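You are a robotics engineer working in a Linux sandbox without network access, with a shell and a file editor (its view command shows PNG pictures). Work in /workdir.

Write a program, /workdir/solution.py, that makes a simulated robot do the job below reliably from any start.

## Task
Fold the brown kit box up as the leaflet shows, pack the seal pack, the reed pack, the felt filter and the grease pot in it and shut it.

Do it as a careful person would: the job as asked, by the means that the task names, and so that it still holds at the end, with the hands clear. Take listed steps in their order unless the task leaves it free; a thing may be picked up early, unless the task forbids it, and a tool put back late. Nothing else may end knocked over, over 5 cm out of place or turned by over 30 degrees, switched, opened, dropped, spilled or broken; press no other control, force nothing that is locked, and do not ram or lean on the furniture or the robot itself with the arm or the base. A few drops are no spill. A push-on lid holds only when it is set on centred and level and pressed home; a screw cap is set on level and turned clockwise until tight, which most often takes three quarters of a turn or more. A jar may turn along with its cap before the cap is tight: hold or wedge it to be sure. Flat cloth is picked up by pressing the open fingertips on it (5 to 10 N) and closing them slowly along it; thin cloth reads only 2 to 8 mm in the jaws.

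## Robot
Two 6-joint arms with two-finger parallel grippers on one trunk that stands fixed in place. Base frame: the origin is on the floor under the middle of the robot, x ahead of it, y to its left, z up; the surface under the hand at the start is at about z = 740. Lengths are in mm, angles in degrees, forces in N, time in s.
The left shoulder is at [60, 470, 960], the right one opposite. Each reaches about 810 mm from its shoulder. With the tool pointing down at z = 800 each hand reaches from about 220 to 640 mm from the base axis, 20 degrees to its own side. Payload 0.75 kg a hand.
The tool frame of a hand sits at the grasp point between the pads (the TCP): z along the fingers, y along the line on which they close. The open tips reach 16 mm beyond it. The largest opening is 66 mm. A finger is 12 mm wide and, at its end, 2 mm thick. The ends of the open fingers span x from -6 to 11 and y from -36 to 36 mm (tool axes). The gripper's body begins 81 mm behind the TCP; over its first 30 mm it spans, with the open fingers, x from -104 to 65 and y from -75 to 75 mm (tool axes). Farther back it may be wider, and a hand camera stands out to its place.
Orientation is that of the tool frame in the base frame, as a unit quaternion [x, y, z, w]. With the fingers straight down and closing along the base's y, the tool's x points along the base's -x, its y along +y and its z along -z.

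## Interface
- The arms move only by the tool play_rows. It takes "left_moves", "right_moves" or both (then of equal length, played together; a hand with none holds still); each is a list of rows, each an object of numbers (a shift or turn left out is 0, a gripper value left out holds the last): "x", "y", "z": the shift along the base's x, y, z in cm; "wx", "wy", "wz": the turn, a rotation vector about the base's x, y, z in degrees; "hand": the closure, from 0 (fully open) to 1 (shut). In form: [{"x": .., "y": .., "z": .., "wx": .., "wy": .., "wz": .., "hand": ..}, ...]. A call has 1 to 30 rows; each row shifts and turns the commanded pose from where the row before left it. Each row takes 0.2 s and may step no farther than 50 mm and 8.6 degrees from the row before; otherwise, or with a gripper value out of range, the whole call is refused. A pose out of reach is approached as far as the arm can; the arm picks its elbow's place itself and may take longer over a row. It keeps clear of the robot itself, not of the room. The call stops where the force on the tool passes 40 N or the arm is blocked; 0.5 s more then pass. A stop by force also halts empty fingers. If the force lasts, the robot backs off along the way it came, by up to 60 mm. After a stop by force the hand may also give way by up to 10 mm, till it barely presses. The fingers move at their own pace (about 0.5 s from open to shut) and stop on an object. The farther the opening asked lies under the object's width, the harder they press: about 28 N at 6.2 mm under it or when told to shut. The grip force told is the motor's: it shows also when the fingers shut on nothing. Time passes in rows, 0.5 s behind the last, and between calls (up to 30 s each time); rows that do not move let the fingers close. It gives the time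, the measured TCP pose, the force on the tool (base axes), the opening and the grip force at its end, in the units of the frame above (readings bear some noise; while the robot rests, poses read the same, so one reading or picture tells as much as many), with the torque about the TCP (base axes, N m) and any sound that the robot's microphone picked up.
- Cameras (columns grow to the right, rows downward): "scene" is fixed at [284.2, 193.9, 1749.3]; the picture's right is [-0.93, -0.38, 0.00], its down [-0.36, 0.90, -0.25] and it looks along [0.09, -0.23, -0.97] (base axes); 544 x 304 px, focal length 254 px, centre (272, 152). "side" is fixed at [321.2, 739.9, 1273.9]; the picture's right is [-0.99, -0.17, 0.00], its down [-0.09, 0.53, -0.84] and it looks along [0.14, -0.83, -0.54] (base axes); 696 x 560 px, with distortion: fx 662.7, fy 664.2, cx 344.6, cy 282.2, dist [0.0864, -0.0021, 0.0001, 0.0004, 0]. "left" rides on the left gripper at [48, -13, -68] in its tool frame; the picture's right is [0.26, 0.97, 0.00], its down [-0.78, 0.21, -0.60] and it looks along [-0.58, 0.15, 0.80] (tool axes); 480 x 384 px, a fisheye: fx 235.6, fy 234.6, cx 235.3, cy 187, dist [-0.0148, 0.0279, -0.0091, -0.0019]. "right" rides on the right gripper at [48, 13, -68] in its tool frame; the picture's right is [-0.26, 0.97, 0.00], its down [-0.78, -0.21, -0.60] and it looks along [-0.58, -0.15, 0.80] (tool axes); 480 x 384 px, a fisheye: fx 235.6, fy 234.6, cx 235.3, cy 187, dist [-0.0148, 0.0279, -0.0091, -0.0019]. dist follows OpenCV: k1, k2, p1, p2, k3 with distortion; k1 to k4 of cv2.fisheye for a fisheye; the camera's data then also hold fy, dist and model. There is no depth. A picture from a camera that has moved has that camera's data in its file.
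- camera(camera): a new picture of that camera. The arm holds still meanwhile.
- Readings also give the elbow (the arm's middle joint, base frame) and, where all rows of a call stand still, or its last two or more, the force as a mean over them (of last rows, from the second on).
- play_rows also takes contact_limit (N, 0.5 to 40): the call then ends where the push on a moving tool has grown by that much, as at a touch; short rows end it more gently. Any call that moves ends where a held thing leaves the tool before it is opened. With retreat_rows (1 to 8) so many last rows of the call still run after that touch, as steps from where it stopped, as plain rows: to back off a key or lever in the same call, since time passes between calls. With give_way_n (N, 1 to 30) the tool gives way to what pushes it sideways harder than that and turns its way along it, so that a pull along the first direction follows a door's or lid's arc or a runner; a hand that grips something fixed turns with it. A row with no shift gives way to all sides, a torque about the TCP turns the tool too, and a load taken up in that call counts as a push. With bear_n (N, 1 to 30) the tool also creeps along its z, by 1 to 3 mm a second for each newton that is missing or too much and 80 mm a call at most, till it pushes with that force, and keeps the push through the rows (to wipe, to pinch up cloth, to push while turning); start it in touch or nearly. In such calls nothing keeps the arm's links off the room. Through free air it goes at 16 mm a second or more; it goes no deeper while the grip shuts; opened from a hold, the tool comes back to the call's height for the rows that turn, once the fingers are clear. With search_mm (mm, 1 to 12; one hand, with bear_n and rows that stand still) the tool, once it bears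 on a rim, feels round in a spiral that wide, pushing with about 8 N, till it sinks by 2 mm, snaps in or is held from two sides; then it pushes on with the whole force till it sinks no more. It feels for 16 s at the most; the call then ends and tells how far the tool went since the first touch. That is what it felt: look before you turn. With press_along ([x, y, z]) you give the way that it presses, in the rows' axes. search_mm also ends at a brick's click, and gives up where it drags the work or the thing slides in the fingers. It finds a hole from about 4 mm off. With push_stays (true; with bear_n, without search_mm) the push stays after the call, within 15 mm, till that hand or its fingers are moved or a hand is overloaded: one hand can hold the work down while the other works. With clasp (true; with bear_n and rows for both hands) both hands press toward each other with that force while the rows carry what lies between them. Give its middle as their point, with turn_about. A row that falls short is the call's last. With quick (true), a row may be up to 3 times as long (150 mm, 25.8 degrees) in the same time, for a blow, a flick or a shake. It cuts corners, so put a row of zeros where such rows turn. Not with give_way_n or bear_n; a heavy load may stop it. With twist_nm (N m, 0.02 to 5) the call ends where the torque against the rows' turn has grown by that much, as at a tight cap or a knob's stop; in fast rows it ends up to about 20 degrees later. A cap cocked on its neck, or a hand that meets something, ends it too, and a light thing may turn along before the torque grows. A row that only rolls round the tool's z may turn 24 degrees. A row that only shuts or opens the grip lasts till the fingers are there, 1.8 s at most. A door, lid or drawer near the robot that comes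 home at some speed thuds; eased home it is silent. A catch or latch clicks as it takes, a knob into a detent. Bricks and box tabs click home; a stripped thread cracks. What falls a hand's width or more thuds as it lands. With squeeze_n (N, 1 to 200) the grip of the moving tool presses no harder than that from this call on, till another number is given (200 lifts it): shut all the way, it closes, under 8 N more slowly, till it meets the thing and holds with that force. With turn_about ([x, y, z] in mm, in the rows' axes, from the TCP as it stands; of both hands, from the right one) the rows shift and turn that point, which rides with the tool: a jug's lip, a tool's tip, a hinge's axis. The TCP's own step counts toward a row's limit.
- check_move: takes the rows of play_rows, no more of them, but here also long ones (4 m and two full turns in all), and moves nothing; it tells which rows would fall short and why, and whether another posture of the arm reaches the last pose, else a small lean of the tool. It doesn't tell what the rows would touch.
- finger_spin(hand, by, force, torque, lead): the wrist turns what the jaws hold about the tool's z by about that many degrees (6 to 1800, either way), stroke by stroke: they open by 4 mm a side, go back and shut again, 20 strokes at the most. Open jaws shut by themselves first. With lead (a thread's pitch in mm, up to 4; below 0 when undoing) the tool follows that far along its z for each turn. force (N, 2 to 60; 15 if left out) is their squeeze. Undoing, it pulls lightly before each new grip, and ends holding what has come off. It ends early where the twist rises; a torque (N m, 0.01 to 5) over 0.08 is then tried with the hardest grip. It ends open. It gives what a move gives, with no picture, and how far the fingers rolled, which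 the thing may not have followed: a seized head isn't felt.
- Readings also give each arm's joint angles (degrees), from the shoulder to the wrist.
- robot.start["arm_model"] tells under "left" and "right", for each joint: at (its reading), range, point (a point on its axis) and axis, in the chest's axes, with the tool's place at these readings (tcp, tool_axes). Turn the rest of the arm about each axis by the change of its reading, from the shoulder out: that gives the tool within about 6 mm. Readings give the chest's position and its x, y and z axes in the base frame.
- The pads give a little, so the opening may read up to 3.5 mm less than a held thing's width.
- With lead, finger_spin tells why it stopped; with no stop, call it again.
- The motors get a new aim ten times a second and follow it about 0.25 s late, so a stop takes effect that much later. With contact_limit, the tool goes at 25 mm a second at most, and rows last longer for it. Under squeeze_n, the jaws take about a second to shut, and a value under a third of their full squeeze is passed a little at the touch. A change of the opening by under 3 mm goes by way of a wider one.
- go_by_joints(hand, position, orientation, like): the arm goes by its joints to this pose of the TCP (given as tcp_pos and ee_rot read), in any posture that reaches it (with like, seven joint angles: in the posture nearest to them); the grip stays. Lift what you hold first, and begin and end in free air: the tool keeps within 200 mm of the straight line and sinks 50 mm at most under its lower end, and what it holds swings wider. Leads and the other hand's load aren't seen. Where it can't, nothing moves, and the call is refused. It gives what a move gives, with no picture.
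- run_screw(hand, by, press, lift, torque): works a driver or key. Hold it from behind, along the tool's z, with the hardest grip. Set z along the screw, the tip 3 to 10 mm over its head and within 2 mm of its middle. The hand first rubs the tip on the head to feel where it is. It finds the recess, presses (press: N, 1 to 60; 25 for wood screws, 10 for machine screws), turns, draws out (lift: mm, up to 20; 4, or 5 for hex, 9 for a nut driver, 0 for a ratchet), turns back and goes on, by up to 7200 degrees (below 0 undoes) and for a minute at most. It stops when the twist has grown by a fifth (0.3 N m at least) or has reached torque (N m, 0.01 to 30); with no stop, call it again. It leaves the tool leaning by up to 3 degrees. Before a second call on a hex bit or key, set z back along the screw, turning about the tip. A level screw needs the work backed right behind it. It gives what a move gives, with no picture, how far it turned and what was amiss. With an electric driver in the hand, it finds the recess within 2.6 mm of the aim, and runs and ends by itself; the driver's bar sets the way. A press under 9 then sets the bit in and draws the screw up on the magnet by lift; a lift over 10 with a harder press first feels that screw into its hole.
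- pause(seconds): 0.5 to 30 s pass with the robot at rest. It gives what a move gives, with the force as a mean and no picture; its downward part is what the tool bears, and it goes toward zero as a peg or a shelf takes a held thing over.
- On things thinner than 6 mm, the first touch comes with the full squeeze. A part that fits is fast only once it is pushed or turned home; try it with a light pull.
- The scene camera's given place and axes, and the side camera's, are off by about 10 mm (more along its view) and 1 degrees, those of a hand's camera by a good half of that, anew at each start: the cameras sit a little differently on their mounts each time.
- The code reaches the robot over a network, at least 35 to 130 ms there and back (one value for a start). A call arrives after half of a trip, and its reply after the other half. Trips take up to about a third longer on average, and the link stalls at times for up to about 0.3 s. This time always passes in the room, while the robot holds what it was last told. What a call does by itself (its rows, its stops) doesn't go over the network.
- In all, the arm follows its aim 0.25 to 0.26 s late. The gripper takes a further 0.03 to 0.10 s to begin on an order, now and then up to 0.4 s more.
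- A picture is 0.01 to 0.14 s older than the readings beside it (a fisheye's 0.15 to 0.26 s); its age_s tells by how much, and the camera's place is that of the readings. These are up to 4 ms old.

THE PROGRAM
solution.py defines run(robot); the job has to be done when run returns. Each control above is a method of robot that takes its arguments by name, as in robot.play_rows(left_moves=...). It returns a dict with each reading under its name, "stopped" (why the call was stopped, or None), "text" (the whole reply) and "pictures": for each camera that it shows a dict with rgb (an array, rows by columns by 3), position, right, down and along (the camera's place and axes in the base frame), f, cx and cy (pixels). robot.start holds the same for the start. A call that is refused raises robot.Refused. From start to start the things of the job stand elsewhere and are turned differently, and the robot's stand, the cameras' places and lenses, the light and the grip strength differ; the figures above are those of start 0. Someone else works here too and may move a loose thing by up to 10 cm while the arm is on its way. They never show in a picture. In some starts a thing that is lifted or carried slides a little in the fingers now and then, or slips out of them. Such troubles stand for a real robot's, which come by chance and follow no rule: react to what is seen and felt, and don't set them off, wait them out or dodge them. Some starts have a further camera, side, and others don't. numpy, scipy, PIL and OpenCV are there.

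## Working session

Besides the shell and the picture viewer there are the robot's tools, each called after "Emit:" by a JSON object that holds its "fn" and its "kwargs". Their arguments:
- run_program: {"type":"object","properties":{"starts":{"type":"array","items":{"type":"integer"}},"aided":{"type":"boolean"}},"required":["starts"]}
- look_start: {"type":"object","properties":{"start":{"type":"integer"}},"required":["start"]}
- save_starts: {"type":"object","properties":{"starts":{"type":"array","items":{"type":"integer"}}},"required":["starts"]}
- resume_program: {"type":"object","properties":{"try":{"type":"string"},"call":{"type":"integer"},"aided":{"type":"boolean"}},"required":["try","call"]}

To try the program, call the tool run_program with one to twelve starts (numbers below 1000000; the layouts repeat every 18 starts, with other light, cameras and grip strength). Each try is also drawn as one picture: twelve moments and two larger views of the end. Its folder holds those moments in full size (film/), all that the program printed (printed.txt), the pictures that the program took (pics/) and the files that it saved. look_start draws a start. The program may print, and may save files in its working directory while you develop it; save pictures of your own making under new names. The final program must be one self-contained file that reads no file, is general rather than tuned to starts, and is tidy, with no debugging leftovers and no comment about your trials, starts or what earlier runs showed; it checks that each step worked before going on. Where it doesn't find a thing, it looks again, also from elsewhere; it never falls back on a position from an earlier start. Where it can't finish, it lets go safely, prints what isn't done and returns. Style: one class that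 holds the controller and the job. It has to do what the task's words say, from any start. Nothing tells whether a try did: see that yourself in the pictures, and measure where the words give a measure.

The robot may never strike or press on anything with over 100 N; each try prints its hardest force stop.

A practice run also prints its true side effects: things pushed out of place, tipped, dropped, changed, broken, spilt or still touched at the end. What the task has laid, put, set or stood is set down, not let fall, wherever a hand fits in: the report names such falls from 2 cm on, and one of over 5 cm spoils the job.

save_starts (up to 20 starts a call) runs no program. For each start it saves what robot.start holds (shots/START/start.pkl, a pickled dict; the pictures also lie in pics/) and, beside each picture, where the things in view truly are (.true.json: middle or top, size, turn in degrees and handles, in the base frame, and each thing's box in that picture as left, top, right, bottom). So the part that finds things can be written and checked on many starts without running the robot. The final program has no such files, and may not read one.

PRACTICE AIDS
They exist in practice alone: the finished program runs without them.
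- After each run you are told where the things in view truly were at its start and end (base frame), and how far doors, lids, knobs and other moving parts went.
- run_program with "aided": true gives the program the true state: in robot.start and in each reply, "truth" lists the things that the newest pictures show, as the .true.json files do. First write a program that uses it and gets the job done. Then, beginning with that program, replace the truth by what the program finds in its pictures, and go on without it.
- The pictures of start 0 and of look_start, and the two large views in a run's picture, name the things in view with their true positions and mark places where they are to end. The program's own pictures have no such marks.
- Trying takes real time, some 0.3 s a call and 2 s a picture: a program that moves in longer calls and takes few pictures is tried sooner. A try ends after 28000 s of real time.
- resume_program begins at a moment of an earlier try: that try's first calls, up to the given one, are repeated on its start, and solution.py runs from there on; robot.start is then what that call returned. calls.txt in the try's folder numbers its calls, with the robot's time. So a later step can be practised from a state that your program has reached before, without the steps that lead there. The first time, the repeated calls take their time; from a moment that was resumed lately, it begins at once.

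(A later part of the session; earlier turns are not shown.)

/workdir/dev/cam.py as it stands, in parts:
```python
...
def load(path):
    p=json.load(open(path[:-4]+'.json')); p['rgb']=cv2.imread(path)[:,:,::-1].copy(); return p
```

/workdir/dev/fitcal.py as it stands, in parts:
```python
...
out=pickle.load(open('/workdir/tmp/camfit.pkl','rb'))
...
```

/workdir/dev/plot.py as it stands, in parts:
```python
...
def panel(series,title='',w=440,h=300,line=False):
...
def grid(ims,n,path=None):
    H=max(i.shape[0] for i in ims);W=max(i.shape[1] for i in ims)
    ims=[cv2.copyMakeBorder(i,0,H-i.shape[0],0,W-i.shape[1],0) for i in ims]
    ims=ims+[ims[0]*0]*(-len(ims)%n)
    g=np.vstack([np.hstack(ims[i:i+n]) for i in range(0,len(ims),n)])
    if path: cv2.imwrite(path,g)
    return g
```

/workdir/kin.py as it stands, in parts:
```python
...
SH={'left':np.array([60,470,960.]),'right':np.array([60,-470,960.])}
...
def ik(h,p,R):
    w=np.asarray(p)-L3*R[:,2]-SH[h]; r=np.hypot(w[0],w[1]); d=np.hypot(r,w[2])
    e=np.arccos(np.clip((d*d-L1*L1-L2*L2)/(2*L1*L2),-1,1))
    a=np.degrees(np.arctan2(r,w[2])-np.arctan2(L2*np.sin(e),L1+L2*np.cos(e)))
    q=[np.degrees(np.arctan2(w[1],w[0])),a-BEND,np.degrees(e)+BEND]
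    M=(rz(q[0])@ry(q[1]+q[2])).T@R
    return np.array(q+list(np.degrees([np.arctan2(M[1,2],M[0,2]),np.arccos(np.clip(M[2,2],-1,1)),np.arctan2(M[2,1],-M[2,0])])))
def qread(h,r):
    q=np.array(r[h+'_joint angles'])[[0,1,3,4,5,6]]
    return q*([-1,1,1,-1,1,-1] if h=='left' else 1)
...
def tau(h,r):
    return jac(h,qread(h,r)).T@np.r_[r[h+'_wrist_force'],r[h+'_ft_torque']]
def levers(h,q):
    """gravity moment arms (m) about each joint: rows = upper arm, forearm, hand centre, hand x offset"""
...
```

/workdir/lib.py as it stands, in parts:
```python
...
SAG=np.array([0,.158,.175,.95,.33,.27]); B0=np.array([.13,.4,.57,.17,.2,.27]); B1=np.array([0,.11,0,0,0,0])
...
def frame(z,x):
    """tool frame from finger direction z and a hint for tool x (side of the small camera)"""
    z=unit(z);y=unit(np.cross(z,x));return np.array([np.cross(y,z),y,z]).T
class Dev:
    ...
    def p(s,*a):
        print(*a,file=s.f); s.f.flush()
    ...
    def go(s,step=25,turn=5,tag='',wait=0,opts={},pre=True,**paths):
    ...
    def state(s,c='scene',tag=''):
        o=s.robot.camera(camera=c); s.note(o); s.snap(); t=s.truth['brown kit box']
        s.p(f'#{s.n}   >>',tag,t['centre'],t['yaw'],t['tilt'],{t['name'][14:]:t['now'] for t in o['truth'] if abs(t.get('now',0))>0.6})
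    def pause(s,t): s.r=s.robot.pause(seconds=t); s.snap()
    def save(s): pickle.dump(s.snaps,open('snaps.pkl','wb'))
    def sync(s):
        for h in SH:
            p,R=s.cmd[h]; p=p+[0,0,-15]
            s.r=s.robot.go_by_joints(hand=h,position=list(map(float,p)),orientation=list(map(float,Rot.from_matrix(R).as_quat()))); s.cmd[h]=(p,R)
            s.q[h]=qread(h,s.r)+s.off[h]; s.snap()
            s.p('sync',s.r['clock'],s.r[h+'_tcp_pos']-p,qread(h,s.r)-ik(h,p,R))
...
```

View /workdir/runs/018_start12/film.png

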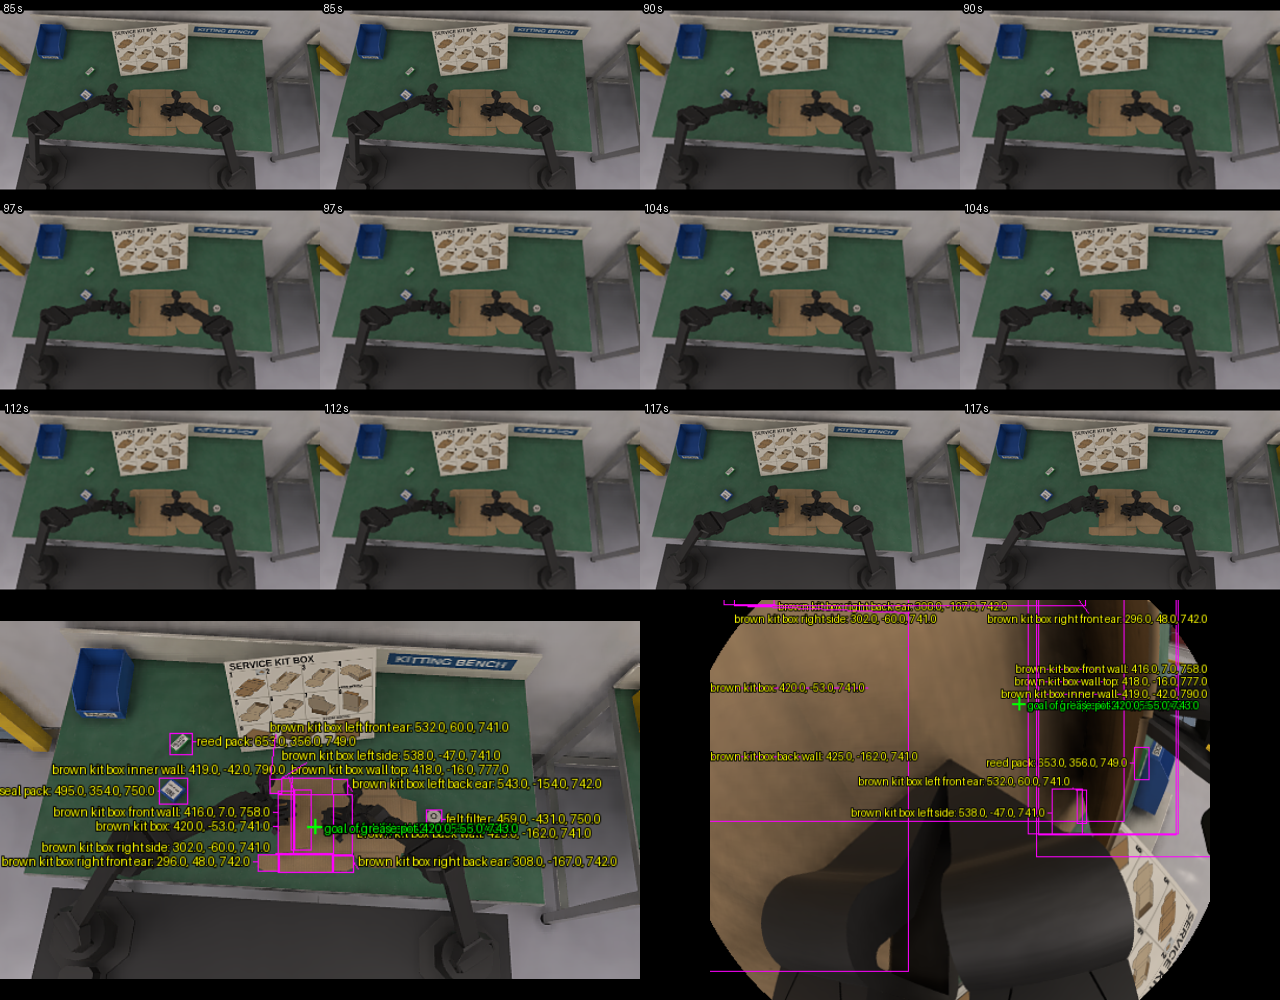

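```bash
cd /workdir && cat > solution.py <<'E'
import sys,os
sys.path.insert(0,'/workdir')
from lib import *
S=lambda a:np.sin(np.radians(a)); C=lambda a:np.cos(np.radians(a))
def run(robot):
    d=Dev(robot,12,('018_start12',67))
    x=[1,0,0]
    def P(v,h,tilt,hand=1):
        return d.P([10,v,h],[0,S(tilt),-C(tilt)],x,hand)
    def E(f,r=42,n=3):
        return P(-81.5-r*C(f)-n*S(f),1.5+r*S(f)-n*C(f)-2,np.interp(f,[50,100,140,180],[56,50,30,20]))
    try:
        f0=50
        for f,t in [(125,0),(125,20),(140,0),(140,0),(140,20),(146,0),(146,0),(146,20),(152,0),(152,20)]:
            d.go(left=[E(a) for a in np.linspace(f0,f,7)],step=12,turn=7,tag=f'fold {f} {t}')
            if t: d.pause(t)
            d.state('left','held')
            f0=f*.5-10
            d.go(left=[E(a) for a in np.linspace(f,f0,7)],step=12,turn=7,tag=None); d.state('left','free')
        d.pause(30); d.state('left'); d.pause(30); d.state('left')
    except Exception as e: d.p(repr(e))
    d.save()
E
```

```text
(no output)
```

Emit:
{"fn": "resume_program", "kwargs": {"try": "018_start12", "call": 67, "aided": true}}

```text
start 12: the program ran to its end; ended at 290 s after 48 calls; force stops 0; side effects: kit box is still touched; picture: runs/019_start12/film.png
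truly, at the start (base frame, mm): brown kit box middle [409.0, -28.0, 741.0], turned -171.0 degrees; seal pack middle [495.0, 354.0, 750.0], turned -125.0 degrees; brown kit box inside top [409.0, -30.0, 743.0], turned -171.0 degrees; reed pack middle [653.0, 356.0, 749.0], turned -38.0 degrees; felt filter middle [459.0, -431.0, 750.0], turned 19.0 degrees; grease pot middle [387.0, -447.0, 750.0], turned -8.0 degrees; brown kit box inner wall middle [383.0, 137.0, 741.0], turned to -0.0 degrees (shut 90.0, open 0.0); brown kit box wall top middle [388.0, 108.0, 741.0], turned to -0.0 degrees (shut 90.0, open 0.0); brown kit box front wall middle [392.0, 79.0, 741.0], turned to -0.0 degrees (shut 90.0, open 0.0); brown kit box right front ear middle [276.0, 59.0, 741.0], turned to -0.0 degrees (shut 90.0, open 0.0); brown kit box right back ear middle [309.0, -153.0, 741.0], turned to 0.0 degrees (shut 90.0, open 0.0); brown kit box right side middle [292.0, -47.0, 741.0], turned to 0.0 degrees (shut 90.0, open 0.0); brown kit box left front ear middle [509.0, 96.0, 741.0], turned to -0.0 degrees (shut 90.0, open 0.0); brown kit box right lid wing middle [337.0, -257.0, 741.0], turned to 0.0 degrees (shut 90.0, open 0.0); brown kit box back wall middle [426.0, -135.0, 741.0], turned to -0.0 degrees (shut 90.0, open 0.0); brown kit box lid middle [442.0, -237.0, 741.0], turned to 0.0 degrees (shut 90.0, open 0.0)
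truly, at the end (base frame, mm): brown kit box middle [421.0, -52.0, 741.0], turned -177.0 degrees; seal pack middle [495.0, 354.0, 750.0], turned -125.0 degrees; brown kit box inside top [421.0, -54.0, 743.0], turned -177.0 degrees; reed pack middle [653.0, 356.0, 749.0], turned -38.0 degrees; felt filter middle [459.0, -431.0, 750.0], turned 19.0 degrees; grease pot middle [387.0, -447.0, 750.0], turned -8.0 degrees; brown kit box front wall middle [416.0, 32.0, 768.0], turned to 84.4 degrees (shut 90.0, open 0.0); brown kit box wall top middle [416.0, 35.0, 798.0], turned to 1.6 degrees (shut 90.0, open 0.0); brown kit box back wall middle [426.0, -160.0, 741.0], turned to 0.1 degrees (shut 90.0, open 0.0); brown kit box inner wall middle [416.0, 31.0, 827.0], turned to 11.8 degrees (shut 90.0, open 0.0); brown kit box right front ear middle [297.0, 49.0, 742.0], turned to 0.2 degrees (shut 90.0, open 0.0); brown kit box right back ear middle [309.0, -166.0, 742.0], turned to 0.1 degrees (shut 90.0, open 0.0); brown kit box right side middle [303.0, -59.0, 742.0], turned to 0.1 degrees (shut 90.0, open 0.0); brown kit box left front ear middle [533.0, 62.0, 742.0], turned to -0.0 degrees (shut 90.0, open 0.0); brown kit box left back ear middle [544.0, -153.0, 742.0], turned to 0.2 degrees (shut 90.0, open 0.0); brown kit box left side middle [539.0, -46.0, 742.0], turned to 0.0 degrees (shut 90.0, open 0.0)
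truly, parts that move: brown kit box inner wall turns from 90 (shut) to 0 (open) degrees: -0 at the start, -0 to 12.4 on the way, 11.8 at the end; brown kit box wall top turns from 90 (shut) to 0 (open) degrees: -0 at the start, -0 to 2.1 on the way, 1.6 at the end; brown kit box front wall turns from 90 (shut) to 0 (open) degrees: -0 at the start, -0 to 142 on the way, 84.4 at the end; brown kit box right front ear turns from 90 (shut) to 0 (open) degrees: -0 at the start, -0 to 0.2 on the way, 0.2 at the end; brown kit box right back ear turns from 90 (shut) to 0 (open) degrees: 0 at the start, 0 to 0.1 on the way, 0.1 at the end; brown kit box right side turns from 90 (shut) to 0 (open) degrees: 0 at the start, 0 to 0.2 on the way, 0.1 at the end; brown kit box left front ear turns from 90 (shut) to 0 (open) degrees: -0 at the start, -0 to -0 on the way, -0 at the end; brown kit box right lid wing turns from 90 (shut) to 0 (open) degrees: 0 at the start, 0 to 0 on the way, 0 at the end
```

```bash
cd /workdir && cat $(ls -d runs/* | tail -1)/log.txt | sed "s/'wall top[^,]*,//; s/, 'inner wall[^}]*//"
```

```text
#68 99.6 fold 125 0 l [  7.5 -60.   33.5] err [-2.5 -0.1 -2.2] F [  6.3 -10.3   5.5] op 0.0
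#69   >> held [418.0, -51.0, 741.0] -176.0 0 { 'front wall': 123.2}
#71   >> free [418.0, -51.0, 741.0] -176.0 0 { 'front wall': 65.8}
#72 104.4 fold 125 20 l [  7.  -59.8  33.2] err [-3.   0.1 -2.5] F [  6.6 -10.5   4.6] op 0.0
#74   >> held [418.0, -51.0, 741.0] -176.0 0 { 'front wall': 126.3}
#76   >> free [418.0, -51.0, 741.0] -176.0 0 { 'front wall': 74.2}
#77 129.9 fold 140 0 l [  8.7 -52.6  24.5] err [-1.3 -1.3 -4.3] F [  9.1 -13.6   5.1] op 0.0
#78   >> held [418.0, -51.0, 741.0] -176.0 0 { 'front wall': 138.8}
#80   >> free [418.0, -51.0, 741.0] -176.0 0 { 'front wall': 77.6}
#81 134.5 fold 140 0 l [  8.5 -51.4  26.6] err [-1.5 -0.2 -2.2] F [  7.6 -11.4   4.5] op 0.0
#82   >> held [418.0, -51.0, 741.0] -176.0 0 { 'front wall': 137.7}
#84   >> free [418.0, -51.0, 741.0] -176.0 0 { 'front wall': 78.7}
#85 139.0 fold 140 20 l [  9.2 -51.4  28.3] err [-0.8 -0.1 -0.5] F [  6.8 -10.6   4.2] op 0.0
#87   >> held [418.0, -51.0, 741.0] -176.0 0 { 'front wall': 138.8}
#89   >> free [418.0, -51.0, 741.0] -176.0 0 { 'front wall': 82.2}
#90 164.6 fold 146 0 l [  9.4 -50.1  24.4] err [-0.6 -1.7 -1. ] F [ 11.7 -18.7   8.8] op 0.0
#91   >> held [418.0, -51.0, 741.0] -176.0 0 { 'front wall': 140.9}
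#93   >> free [418.0, -51.0, 741.0] -176.0 0 { 'front wall': 82.8}
#94 169.2 fold 146 0 l [  8.5 -50.8  23.7] err [-1.5 -2.4 -1.7] F [ 11.2 -17.7   8.5] op 0.0
#95   >> held [418.0, -51.0, 741.0] -176.0 0 { 'front wall': 140.8}
#97   >> free [419.0, -51.0, 741.0] -176.0 0 { 'front wall': 83.1}
#98 173.7 fold 146 20 l [  9.2 -50.   25.1] err [-0.8 -1.7 -0.4] F [  9.9 -16.4   6.7] op 0.0
#100   >> held [419.0, -51.0, 741.0] -177.0 0 { 'front wall': 141.3}
#102   >> free [419.0, -51.0, 741.0] -177.0 0 { 'front wall': 84.1}
#103 199.3 fold 152 0 l [  9.  -48.1  24.9] err [-1.  -1.3  3. ] F [ 15.  -26.4  15.7] op 0.0
#104   >> held [419.0, -52.0, 741.0] -177.0 0 { 'front wall': 142.0}
#106   >> free [419.0, -52.0, 741.0] -177.0 0 { 'front wall': 84.4}
#107 204.8 fold 152 20 l [  9.7 -48.3  24.8] err [-0.3 -2.5  3. ] F [ 12.8 -21.7  13.5] op 0.0
#109   >> held [420.0, -53.0, 741.0] -177.0 0 { 'front wall': 141.9}
#111   >> free [420.0, -53.0, 741.0] -177.0 0 { 'front wall': 84.5}
#113   >>  [420.0, -52.0, 741.0] -177.0 0 {'front wall': 84.4,  'inner wall': 11.9}
#115   >>  [421.0, -52.0, 741.0] -177.0 0 {'front wall': 84.4,  'inner wall': 11.8}
```

```bash
cd /workdir && cat dev/cam.py dev/plot.py dev/fitcal.py dev/fitcam.py | head -150; cat > solution.py <<'E'
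import sys,os
sys.path.insert(0,'/workdir')
from lib import *
def run(robot):
    d=Dev(robot,12); d.sync(); out=[]
    L=(np.array([370,110,900.]),frame([0,-.6,-1],[0,1,0]),0)
    for x,hand in [([0,1,0],0),([0,1,0],1),([-1,0,0],1),([0,-1,0],1),([0,-1,0],0)]:
        d.go(left=L,right=(np.array([370,-60,860.]),frame([0,0,-1],x),hand),wait=1)
        o=robot.camera(camera='left'); out.append((o['pictures']['left'],d.r))
    pickle.dump(out,open('hand.pkl','wb'))
E
```

```text
import numpy as np, cv2, json
def project(p,P):
    P=np.asarray(P,float)
    A=np.array([p['right'],p['down'],p['along']],float)
    q=(P-np.asarray(p['position']))@A.T
    f=p['f'];fy=p.get('fy',f);m=p.get('model')
    if m=='fisheye':
        r=np.hypot(q[...,0],q[...,1])+1e-9;t=np.arctan2(r,q[...,2]);k=p['dist']
        d=t*(1+k[0]*t**2+k[1]*t**4+k[2]*t**6+k[3]*t**8)
        x,y=q[...,0]/r*d,q[...,1]/r*d
    else:
        x,y=q[...,0]/q[...,2],q[...,1]/q[...,2]
        if m:
            k1,k2,p1,p2,k3=p['dist'];r2=x*x+y*y;g=1+k1*r2+k2*r2**2+k3*r2**3
            x,y=x*g+2*p1*x*y+p2*(r2+2*x*x),y*g+p1*(r2+2*y*y)+2*p2*x*y
    return np.stack([f*x+p['cx'],fy*y+p['cy']],-1)
def load(path):
    p=json.load(open(path[:-4]+'.json')); p['rgb']=cv2.imread(path)[:,:,::-1].copy(); return p
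import numpy as np, cv2
def panel(series,title='',w=440,h=300,line=False):
    im=np.full((h,w,3),255,np.uint8)
    X=np.concatenate([np.ravel(s[0]) for s in series]);Y=np.concatenate([np.ravel(s[1]) for s in series])
    x0,x1,y0,y1=X.min(),X.max()+1e-9,Y.min(),Y.max()+1e-9
    f=lambda x,y:(int(45+(x-x0)/(x1-x0)*(w-60)),int(h-22-(y-y0)/(y1-y0)*(h-45)))
    for t in np.linspace(0,1,5):
        x=x0+t*(x1-x0);y=y0+t*(y1-y0)
        cv2.line(im,f(x,y0),f(x,y1),(225,)*3);cv2.line(im,f(x0,y),f(x1,y),(225,)*3)
        cv2.putText(im,f'{x:.3g}',(f(x,y0)[0]-15,h-6),0,.38,0);cv2.putText(im,f'{y:.3g}',(1,f(x0,y)[1]+4),0,.38,0)
    C=[(0,0,220),(220,0,0),(0,160,0),(0,150,220),(180,0,180),(150,150,0),(0,0,0),(120,120,120)]
    for k,s in enumerate(series):
        P=[f(x,y) for x,y in zip(*s[:2])]
        for p in P: cv2.circle(im,p,2,C[k%8],-1)
        if line and len(P)>1: cv2.polylines(im,[np.array(P)],False,C[k%8])
    cv2.putText(im,title,(50,14),0,.45,0)
    return im
def grid(ims,n,path=None):
    H=max(i.shape[0] for i in ims);W=max(i.shape[1] for i in ims)
    ims=[cv2.copyMakeBorder(i,0,H-i.shape[0],0,W-i.shape[1],0) for i in ims]
    ims=ims+[ims[0]*0]*(-len(ims)%n)
    g=np.vstack([np.hstack(ims[i:i+n]) for i in range(0,len(ims),n)])
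    if path: cv2.imwrite(path,g)
    return g
import sys; sys.path[:0]=['/workdir','/workdir/dev']
from kin import *; from fitcam import moved
import pickle
from scipy.optimize import least_squares
np.set_printoptions(precision=2,suppress=True,linewidth=170)
out=pickle.load(open('/workdir/tmp/camfit.pkl','rb'))
for s in (0,12):
  for h in SH:
    D=[o for o in out if o[0]==s and o[1]==h]
    Q=[o[2] for o in D];G=[levers(h,q) for q in Q]
    T=[moved(o[4],o[3]) for o in D];ax=lambda p:np.array([p['right'],p['down'],p['along']]).T
    mp=np.mean([fk(h,q)[1].T@(o[4]['position']-fk(h,q)[0]) for q,o in zip(Q,D)],0)
    mR=Rot.from_matrix([fk(h,q)[1].T@ax(o[4]) for q,o in zip(Q,D)]).mean().as_matrix()
    print('==',s,h,len(D),mp)
    for name,pr in (('mount',[10]*6+[1e-3]*18),('+off',[10]*6+[3]*5+[1e-3]*13),('+flex',[10]*6+[3]*5+[1e-3]+[1e-3,.3,.3,3,3,1e-3]+[1e-3]*6),('+play',[10]*6+[3]*5+[1e-3]+[1e-3,.3,.3,3,3,1e-3]+[1e-3]*3+[1]*3)):
        def res(x):
            r=[]
            for q,g,t in zip(Q,G,T):
                p,R=fk(h,q+x[6:12]+x[12:18]*g+x[18:24]*np.tanh(g/[1,1,1,.03,.03,.005]))
                r.append(np.r_[p+R@(mp+x[:3])-t['position'],3*Rot.from_matrix(R@Rot.from_rotvec(x[3:6],degrees=True).as_matrix()@mR@ax(t).T).as_rotvec(degrees=True)])
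            return np.array(r)
        x=least_squares(lambda x:np.r_[res(x).ravel(),x/pr],np.zeros(24),loss='soft_l1',x_scale=pr).x
        print(name,np.median(np.abs(res(x)),0)*1.48/[1,1,1,3,3,3],x[np.array(pr)>.01])
import sys; sys.path[:0]=['/workdir','/workdir/dev']
from kin import *; from plot import *; from cam import *
import pickle
from scipy.optimize import least_squares
from scipy.ndimage import map_coordinates
np.set_printoptions(precision=2,suppress=True,linewidth=170)
half=[(0,-193.5),(34,-193.5),None,(35,-196.5),(65,-196.5),None,(67,-193.5),(86,-193.5),(89.5,-141),None,(93.5,-138.2),(133.5,-138.2),(143,-118),(143,-78),None,(144.5,-78),(144.5,78),None,(143,78),(143,118),(133.5,138.2),(108,138.2),None,(108,150),(120,166),(132,189),(132,264),(89,281),None,(82,288),(70,333),(0,333)]
P=[];N=[]
for a,b in zip(half,half[1:]):
    if a is None or b is None: continue
    a,b=np.array(a,float),np.array(b,float);l=np.linalg.norm(b-a);n=int(l/4)+1;d=(b-a)/l
    for t in (np.arange(n)+.5)/n:
        for s in (1,-1):
            p=a+(b-a)*t;P.append([p[0]*s,p[1],3]);N.append([d[1]*s,-d[0],0])
P,N=np.array(P),np.array(N)
def moved(pic,x):
    R=Rot.from_rotvec(x[3:6],degrees=True).as_matrix()
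    return dict(pic,position=pic['position']+x[:3],**{k:R@pic[k] for k in('right','down','along')})
def fit(pic,pose):
    W=P@rz(pose[2]).T+[pose[0],pose[1],740];M=N@rz(pose[2]).T
    W=W-np.outer(((pic['position']-W)*M).sum(1)>0,[0,0,3])
    im=cv2.GaussianBlur(pic['rgb'].astype(np.float32),(0,0),.7)
    r,g,b=im.transpose(2,0,1)
    green=((g-r)/(g+r+10)>.12)&(g>b);card=((r-b)/(r+b+10)>.14)&(r>g*.98)
    cg=np.median(im[green],0);cc=np.median(im[card],0)
    x=np.zeros(6)
    for rad in (30,16,8,4,3):
        c=moved(pic,x);uv=project(c,W);t=project(c,W+np.cross(M,[0,0,1]))-uv;n=np.stack([-t[:,1],t[:,0]],1);n/=np.linalg.norm(n,axis=1)[:,None]
        n*=np.sign(((project(c,W+M)-uv)*n).sum(1))[:,None]
        s=np.arange(-rad-5,rad+5.1,.5);S=uv[:,None]+n[:,None]*s[None,:,None]-.5
        smp=lambda a:map_coordinates(a.astype(np.float32),[S[...,1],S[...,0]],order=1)
        C,G,Rr=smp(card),smp(green),smp(r)
        k=np.arange(10,len(s)-10)
        sc=np.minimum(C[:,k-5],C[:,k-9])*np.minimum(G[:,k+6],G[:,k+10])*(Rr[:,k-2]-Rr[:,k+2])*np.exp(-(s[k]/rad)**2/2)
        j=sc.argmax(1);ok=sc.max(1)>12
        D=Rr[:,:-4]-Rr[:,4:];I=np.arange(len(j))[:,None];K=k[j][:,None]+np.arange(-4,5);w=np.clip(D[I,K-2]-.4*D[I,K-2].max(1,keepdims=True),1e-6,None)
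        T=uv+n*((w*s[K]).sum(1)/w.sum(1))[:,None]
        if ok.sum()<40: return None
        o=least_squares(lambda x:np.r_[((project(moved(pic,x),W[ok])-T[ok])*n[ok]).sum(1),x[:3]/30,x[3:]/10],x,loss='cauchy',f_scale=rad/4);x=o.x
    sd=np.sqrt(np.diag(np.linalg.inv(o.jac.T@o.jac)))
    vis=pic['rgb'][:,:,::-1].copy()
    for u in project(pic,W): cv2.circle(vis,tuple(map(int,u)),1,(255,0,0),-1)
    for u,k in zip(project(moved(pic,x),W),ok): cv2.circle(vis,tuple(map(int,u)),1,(0,255,255) if k else (0,0,255),-1)
    return x,sd,np.median(np.abs(o.fun)),vis
if __name__=='__main__':
    poses=json.load(open('/workdir/dev/poses.json'));V=[];out=[]
    for s in (0,12):
        L=pickle.load(open(f'/workdir/runs/004_start{s}/log.pkl','rb'))['log']
        for e in L:
            if e['tag']!='pic': continue
            f=fit(e['pic'],poses[s])
            if f is None: continue
            x,sd,r,vis=f;h=e['h'];V.append(vis)
            tip=e['r'][h+'_tcp_pos']+16*Rot.from_quat(e['r'][h+'_ee_rot']).as_matrix()[:,2]
            dt=x[:3]+np.cross(np.radians(x[3:]),tip-e['pic']['position'])
            if sd[:3].max()<3 and r<.6:
                out.append((s,h,qread(h,e['r']),x,{k:v for k,v in e['pic'].items() if k!='rgb'},e['r']))
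                if 0: print(s,h,qread(h,e['r']).round(),x,'tip',dt,round(r,2))
    print(len(out))
    pickle.dump(out,open('/workdir/tmp/camfit.pkl','wb'))
    grid(V[::7][:12],4,'/workdir/tmp/a.png')
```

Emit:
{"fn": "run_program", "kwargs": {"starts": [12], "aided": true}}

```text
start 12: the program ran to its end; ended at 24 s after 13 calls; force stops 0; side effects: none; picture: runs/020_start12/film.png
truly, at the start (base frame, mm): brown kit box middle [409.0, -28.0, 741.0], turned -171.0 degrees; seal pack middle [495.0, 354.0, 750.0], turned -125.0 degrees; brown kit box inside top [409.0, -30.0, 743.0], turned -171.0 degrees; reed pack middle [653.0, 356.0, 749.0], turned -38.0 degrees; felt filter middle [459.0, -431.0, 750.0], turned 19.0 degrees; grease pot middle [387.0, -447.0, 750.0], turned -8.0 degrees; brown kit box inner wall middle [383.0, 137.0, 741.0], turned to -0.0 degrees (shut 90.0, open 0.0); brown kit box wall top middle [388.0, 108.0, 741.0], turned to -0.0 degrees (shut 90.0, open 0.0); brown kit box front wall middle [392.0, 79.0, 741.0], turned to -0.0 degrees (shut 90.0, open 0.0); brown kit box right front ear middle [276.0, 59.0, 741.0], turned to -0.0 degrees (shut 90.0, open 0.0); brown kit box right back ear middle [309.0, -153.0, 741.0], turned to 0.0 degrees (shut 90.0, open 0.0); brown kit box right side middle [292.0, -47.0, 741.0], turned to 0.0 degrees (shut 90.0, open 0.0); brown kit box left front ear middle [509.0, 96.0, 741.0], turned to -0.0 degrees (shut 90.0, open 0.0); brown kit box right lid wing middle [337.0, -257.0, 741.0], turned to 0.0 degrees (shut 90.0, open 0.0); brown kit box back wall middle [426.0, -135.0, 741.0], turned to -0.0 degrees (shut 90.0, open 0.0); brown kit box lid middle [442.0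, -237.0, 741.0], turned to 0.0 degrees (shut 90.0, open 0.0)
truly, at the end (base frame, mm): brown kit box middle [409.0, -28.0, 741.0], turned -171.0 degrees; seal pack middle [495.0, 354.0, 750.0], turned -125.0 degrees; brown kit box inside top [409.0, -30.0, 743.0], turned -171.0 degrees; reed pack middle [653.0, 356.0, 749.0], turned -38.0 degrees; felt filter middle [459.0, -431.0, 750.0], turned 19.0 degrees; grease pot middle [387.0, -447.0, 750.0], turned -8.0 degrees; brown kit box right side middle [292.0, -47.0, 741.0], turned to 0.0 degrees (shut 90.0, open 0.0); brown kit box back wall middle [426.0, -135.0, 741.0], turned to -0.0 degrees (shut 90.0, open 0.0); brown kit box wall top middle [388.0, 108.0, 741.0], turned to -0.0 degrees (shut 90.0, open 0.0); brown kit box inner wall middle [383.0, 137.0, 741.0], turned to -0.0 degrees (shut 90.0, open 0.0); brown kit box right back ear middle [309.0, -153.0, 741.0], turned to 0.0 degrees (shut 90.0, open 0.0); brown kit box front wall middle [392.0, 79.0, 741.0], turned to -0.0 degrees (shut 90.0, open 0.0); brown kit box right front ear middle [276.0, 59.0, 741.0], turned to -0.0 degrees (shut 90.0, open 0.0); brown kit box left side middle [526.0, -10.0, 741.0], turned to 0.0 degrees (shut 90.0, open 0.0); brown kit box left front ear middle [509.0, 96.0, 741.0], turned to -0.0 degrees (shut 90.0, open 0.0); brown kit box left back ear middle [543.0, -116.0, 741.0], turned to 0.0 degrees (shut 90.0, open 0.0)
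truly, parts that move: brown kit box inner wall turns from 90 (shut) to 0 (open) degrees: -0 at the start, -0 to -0 on the way, -0 at the end; brown kit box wall top turns from 90 (shut) to 0 (open) degrees: -0 at the start, -0 to -0 on the way, -0 at the end; brown kit box front wall turns from 90 (shut) to 0 (open) degrees: -0 at the start, -0 to -0 on the way, -0 at the end; brown kit box right front ear turns from 90 (shut) to 0 (open) degrees: -0 at the start, -0 to -0 on the way, -0 at the end; brown kit box right back ear turns from 90 (shut) to 0 (open) degrees: 0 at the start, 0 to 0 on the way, 0 at the end; brown kit box right side turns from 90 (shut) to 0 (open) degrees: 0 at the start, 0 to 0 on the way, 0 at the end; brown kit box left front ear turns from 90 (shut) to 0 (open) degrees: -0 at the start, -0 to -0 on the way, -0 at the end; brown kit box right lid wing turns from 90 (shut) to 0 (open) degrees: 0 at the start, 0 to 0 on the way, 0 at the end
```

```bash
cd /workdir && python3 dev/fitcal.py | grep -E '==|\+off'; cat > /tmp/h.py <<'E'
import sys; sys.path[:0]=['/workdir','/workdir/dev']
from lib import *; from cam import *; from plot import *
ims=[]
for pic,r in pickle.load(open('/workdir/runs/020_start12/hand.pkl','rb')):
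    im=(255*(pic['rgb'][:,:,::-1]/255.)**.6).astype(np.uint8)
    ims.append(cv2.resize(im,None,fx=1.1,fy=1.1))
grid(ims,3,'/workdir/tmp/a.png')
E
python3 /tmp/h.py
```

```text
== 0 left 17 [ 47.63 -12.69 -68.99]
+off [1.29 0.85 0.76 0.09 0.24 0.39] [-0.04  4.74  7.33  0.48 -0.37  5.77 -1.77  0.29 -0.17  4.17 -0.84]
== 0 right 16 [ 48.05  12.47 -68.59]
+off [1.44 1.24 1.62 0.29 0.71 0.27] [-7.73  3.09  5.14  0.54  0.15 -1.82  0.96  0.15  0.19 -2.17 -0.77]
== 12 left 15 [ 47.59 -13.04 -68.69]
+off [2.43 0.54 2.28 0.25 0.25 0.68] [-0.26  8.08 -0.73 -0.04 -0.05 -0.56  2.76  0.36 -0.23 -6.76  1.82]
== 12 right 14 [ 47.51  12.53 -68.6 ]
+off [1.44 1.66 1.12 0.47 0.53 0.22] [ 2.19  0.68  7.96  0.18 -0.4  -1.41  1.01  0.32 -0.83 -3.52  1.22]
```

View /workdir/tmp/a.png

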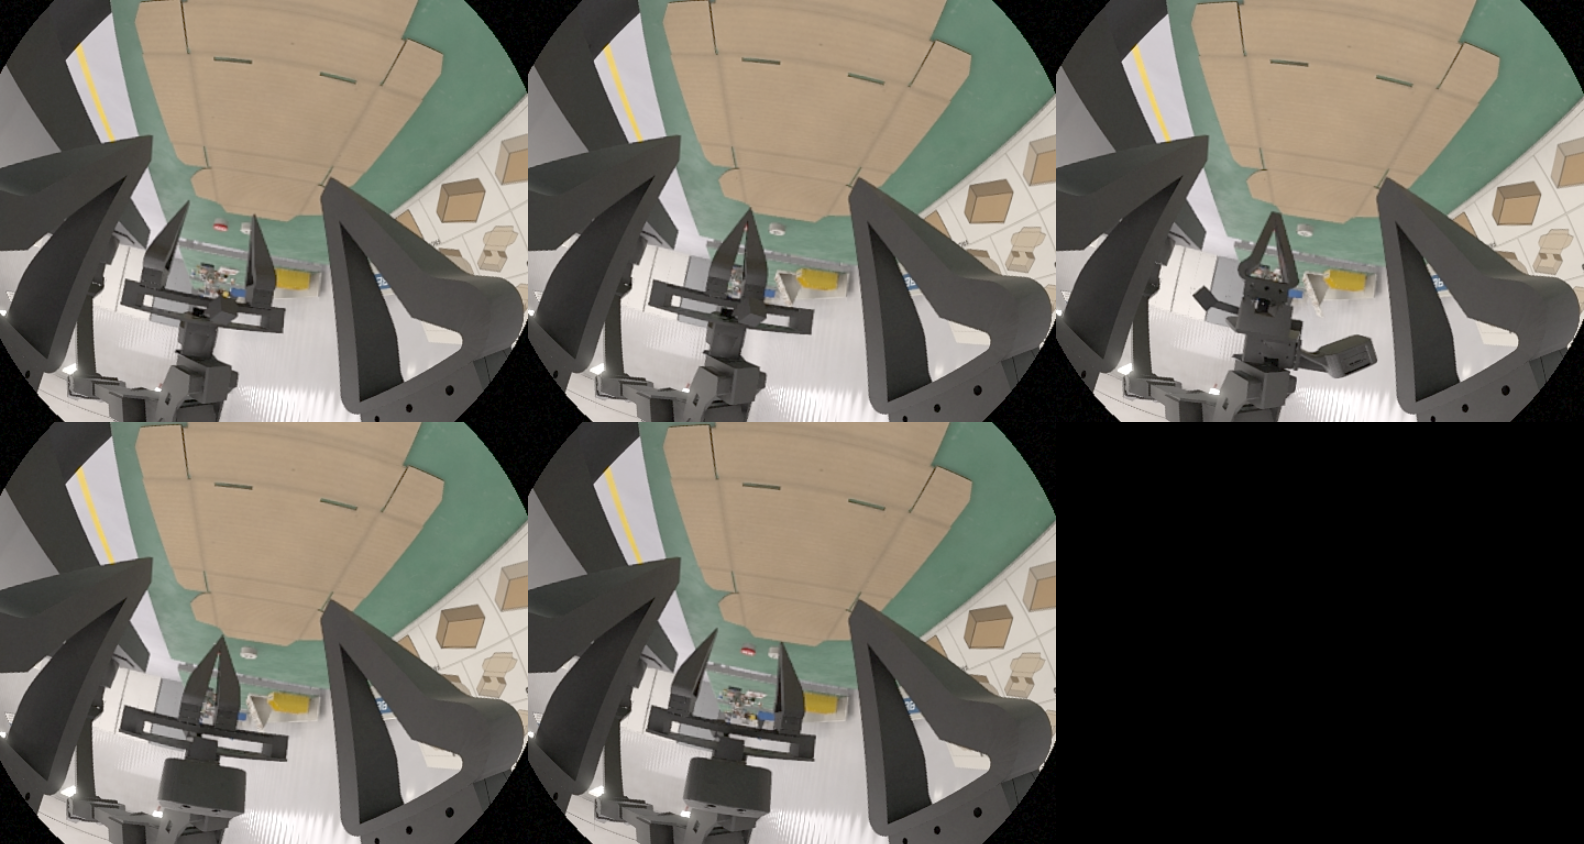

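```bash
cd /workdir && cat > /tmp/k.py <<'E'
import sys,glob; sys.path[:0]=['/workdir','/workdir/dev']
from lib import *; from plot import *
np.set_printoptions(precision=2)
E=[];T=[];G=[];D=[]
for run in ['011_start12','012_start12','013_start12','020_start12']:
    try: S=pickle.load(open(f'/workdir/runs/{run}/snaps.pkl','rb'))
    except: continue
    last={}
    for n,(q,dr,cmd,t,r) in S.items():
        if n<3 or r.get('stopped'): continue
        for h in SH:
            if h in last and np.allclose(last[h],cmd[h][0]): continue
            last[h]=cmd[h][0]
            qr=qread(h,r);E.append(ik(h,*cmd[h])-qr);T.append(tau(h,r));G.append(levers(h,qr))
E,T,G=map(np.array,(E,T,G));print(E.shape)
P=[]
for j in range(6):
    e=E[:,j]+SAG[j]*G[:,j]
    A=np.c_[E[:,j],G[:,j],np.ones(len(e))];c=np.linalg.lstsq(A,-T[:,j],rcond=None)[0];print(j,c,np.std(A@c+T[:,j]))
    P.append(panel([(e,-T[:,j])],f'j{j} tau vs err'))
grid(P,3,'/workdir/tmp/a.png')
E
python3 /tmp/k.py; python3 -c "
import os
for g in ('egl','osmesa'):
    os.system(f'MUJOCO_GL={g} python3 -c \"import mujoco;m=mujoco.MjModel.from_xml_string(chr(60)+chr(109)+\\'ujoco/>\\');r=mujoco.Renderer(m);print(1)\" 2>&1 | tail -1')"
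```

```text
(167, 6)
0 [ 0.37  0.   -0.07] 0.6390741648955681
1 [ 0.67  0.74 -3.78] 1.4328865578332415
2 [ 0.52  0.67 -2.23] 1.6986418783926875
3 [-0.02 -1.19 -0.07] 0.2309839289972321
4 [-0.22 -0.72 -0.53] 0.8475945552181776
5 [-0.    0.22 -0.  ] 0.047729051563197504
AttributeError: 'NoneType' object has no attribute 'eglQueryString'
AttributeError: 'NoneType' object has no attribute 'glGetError'
```

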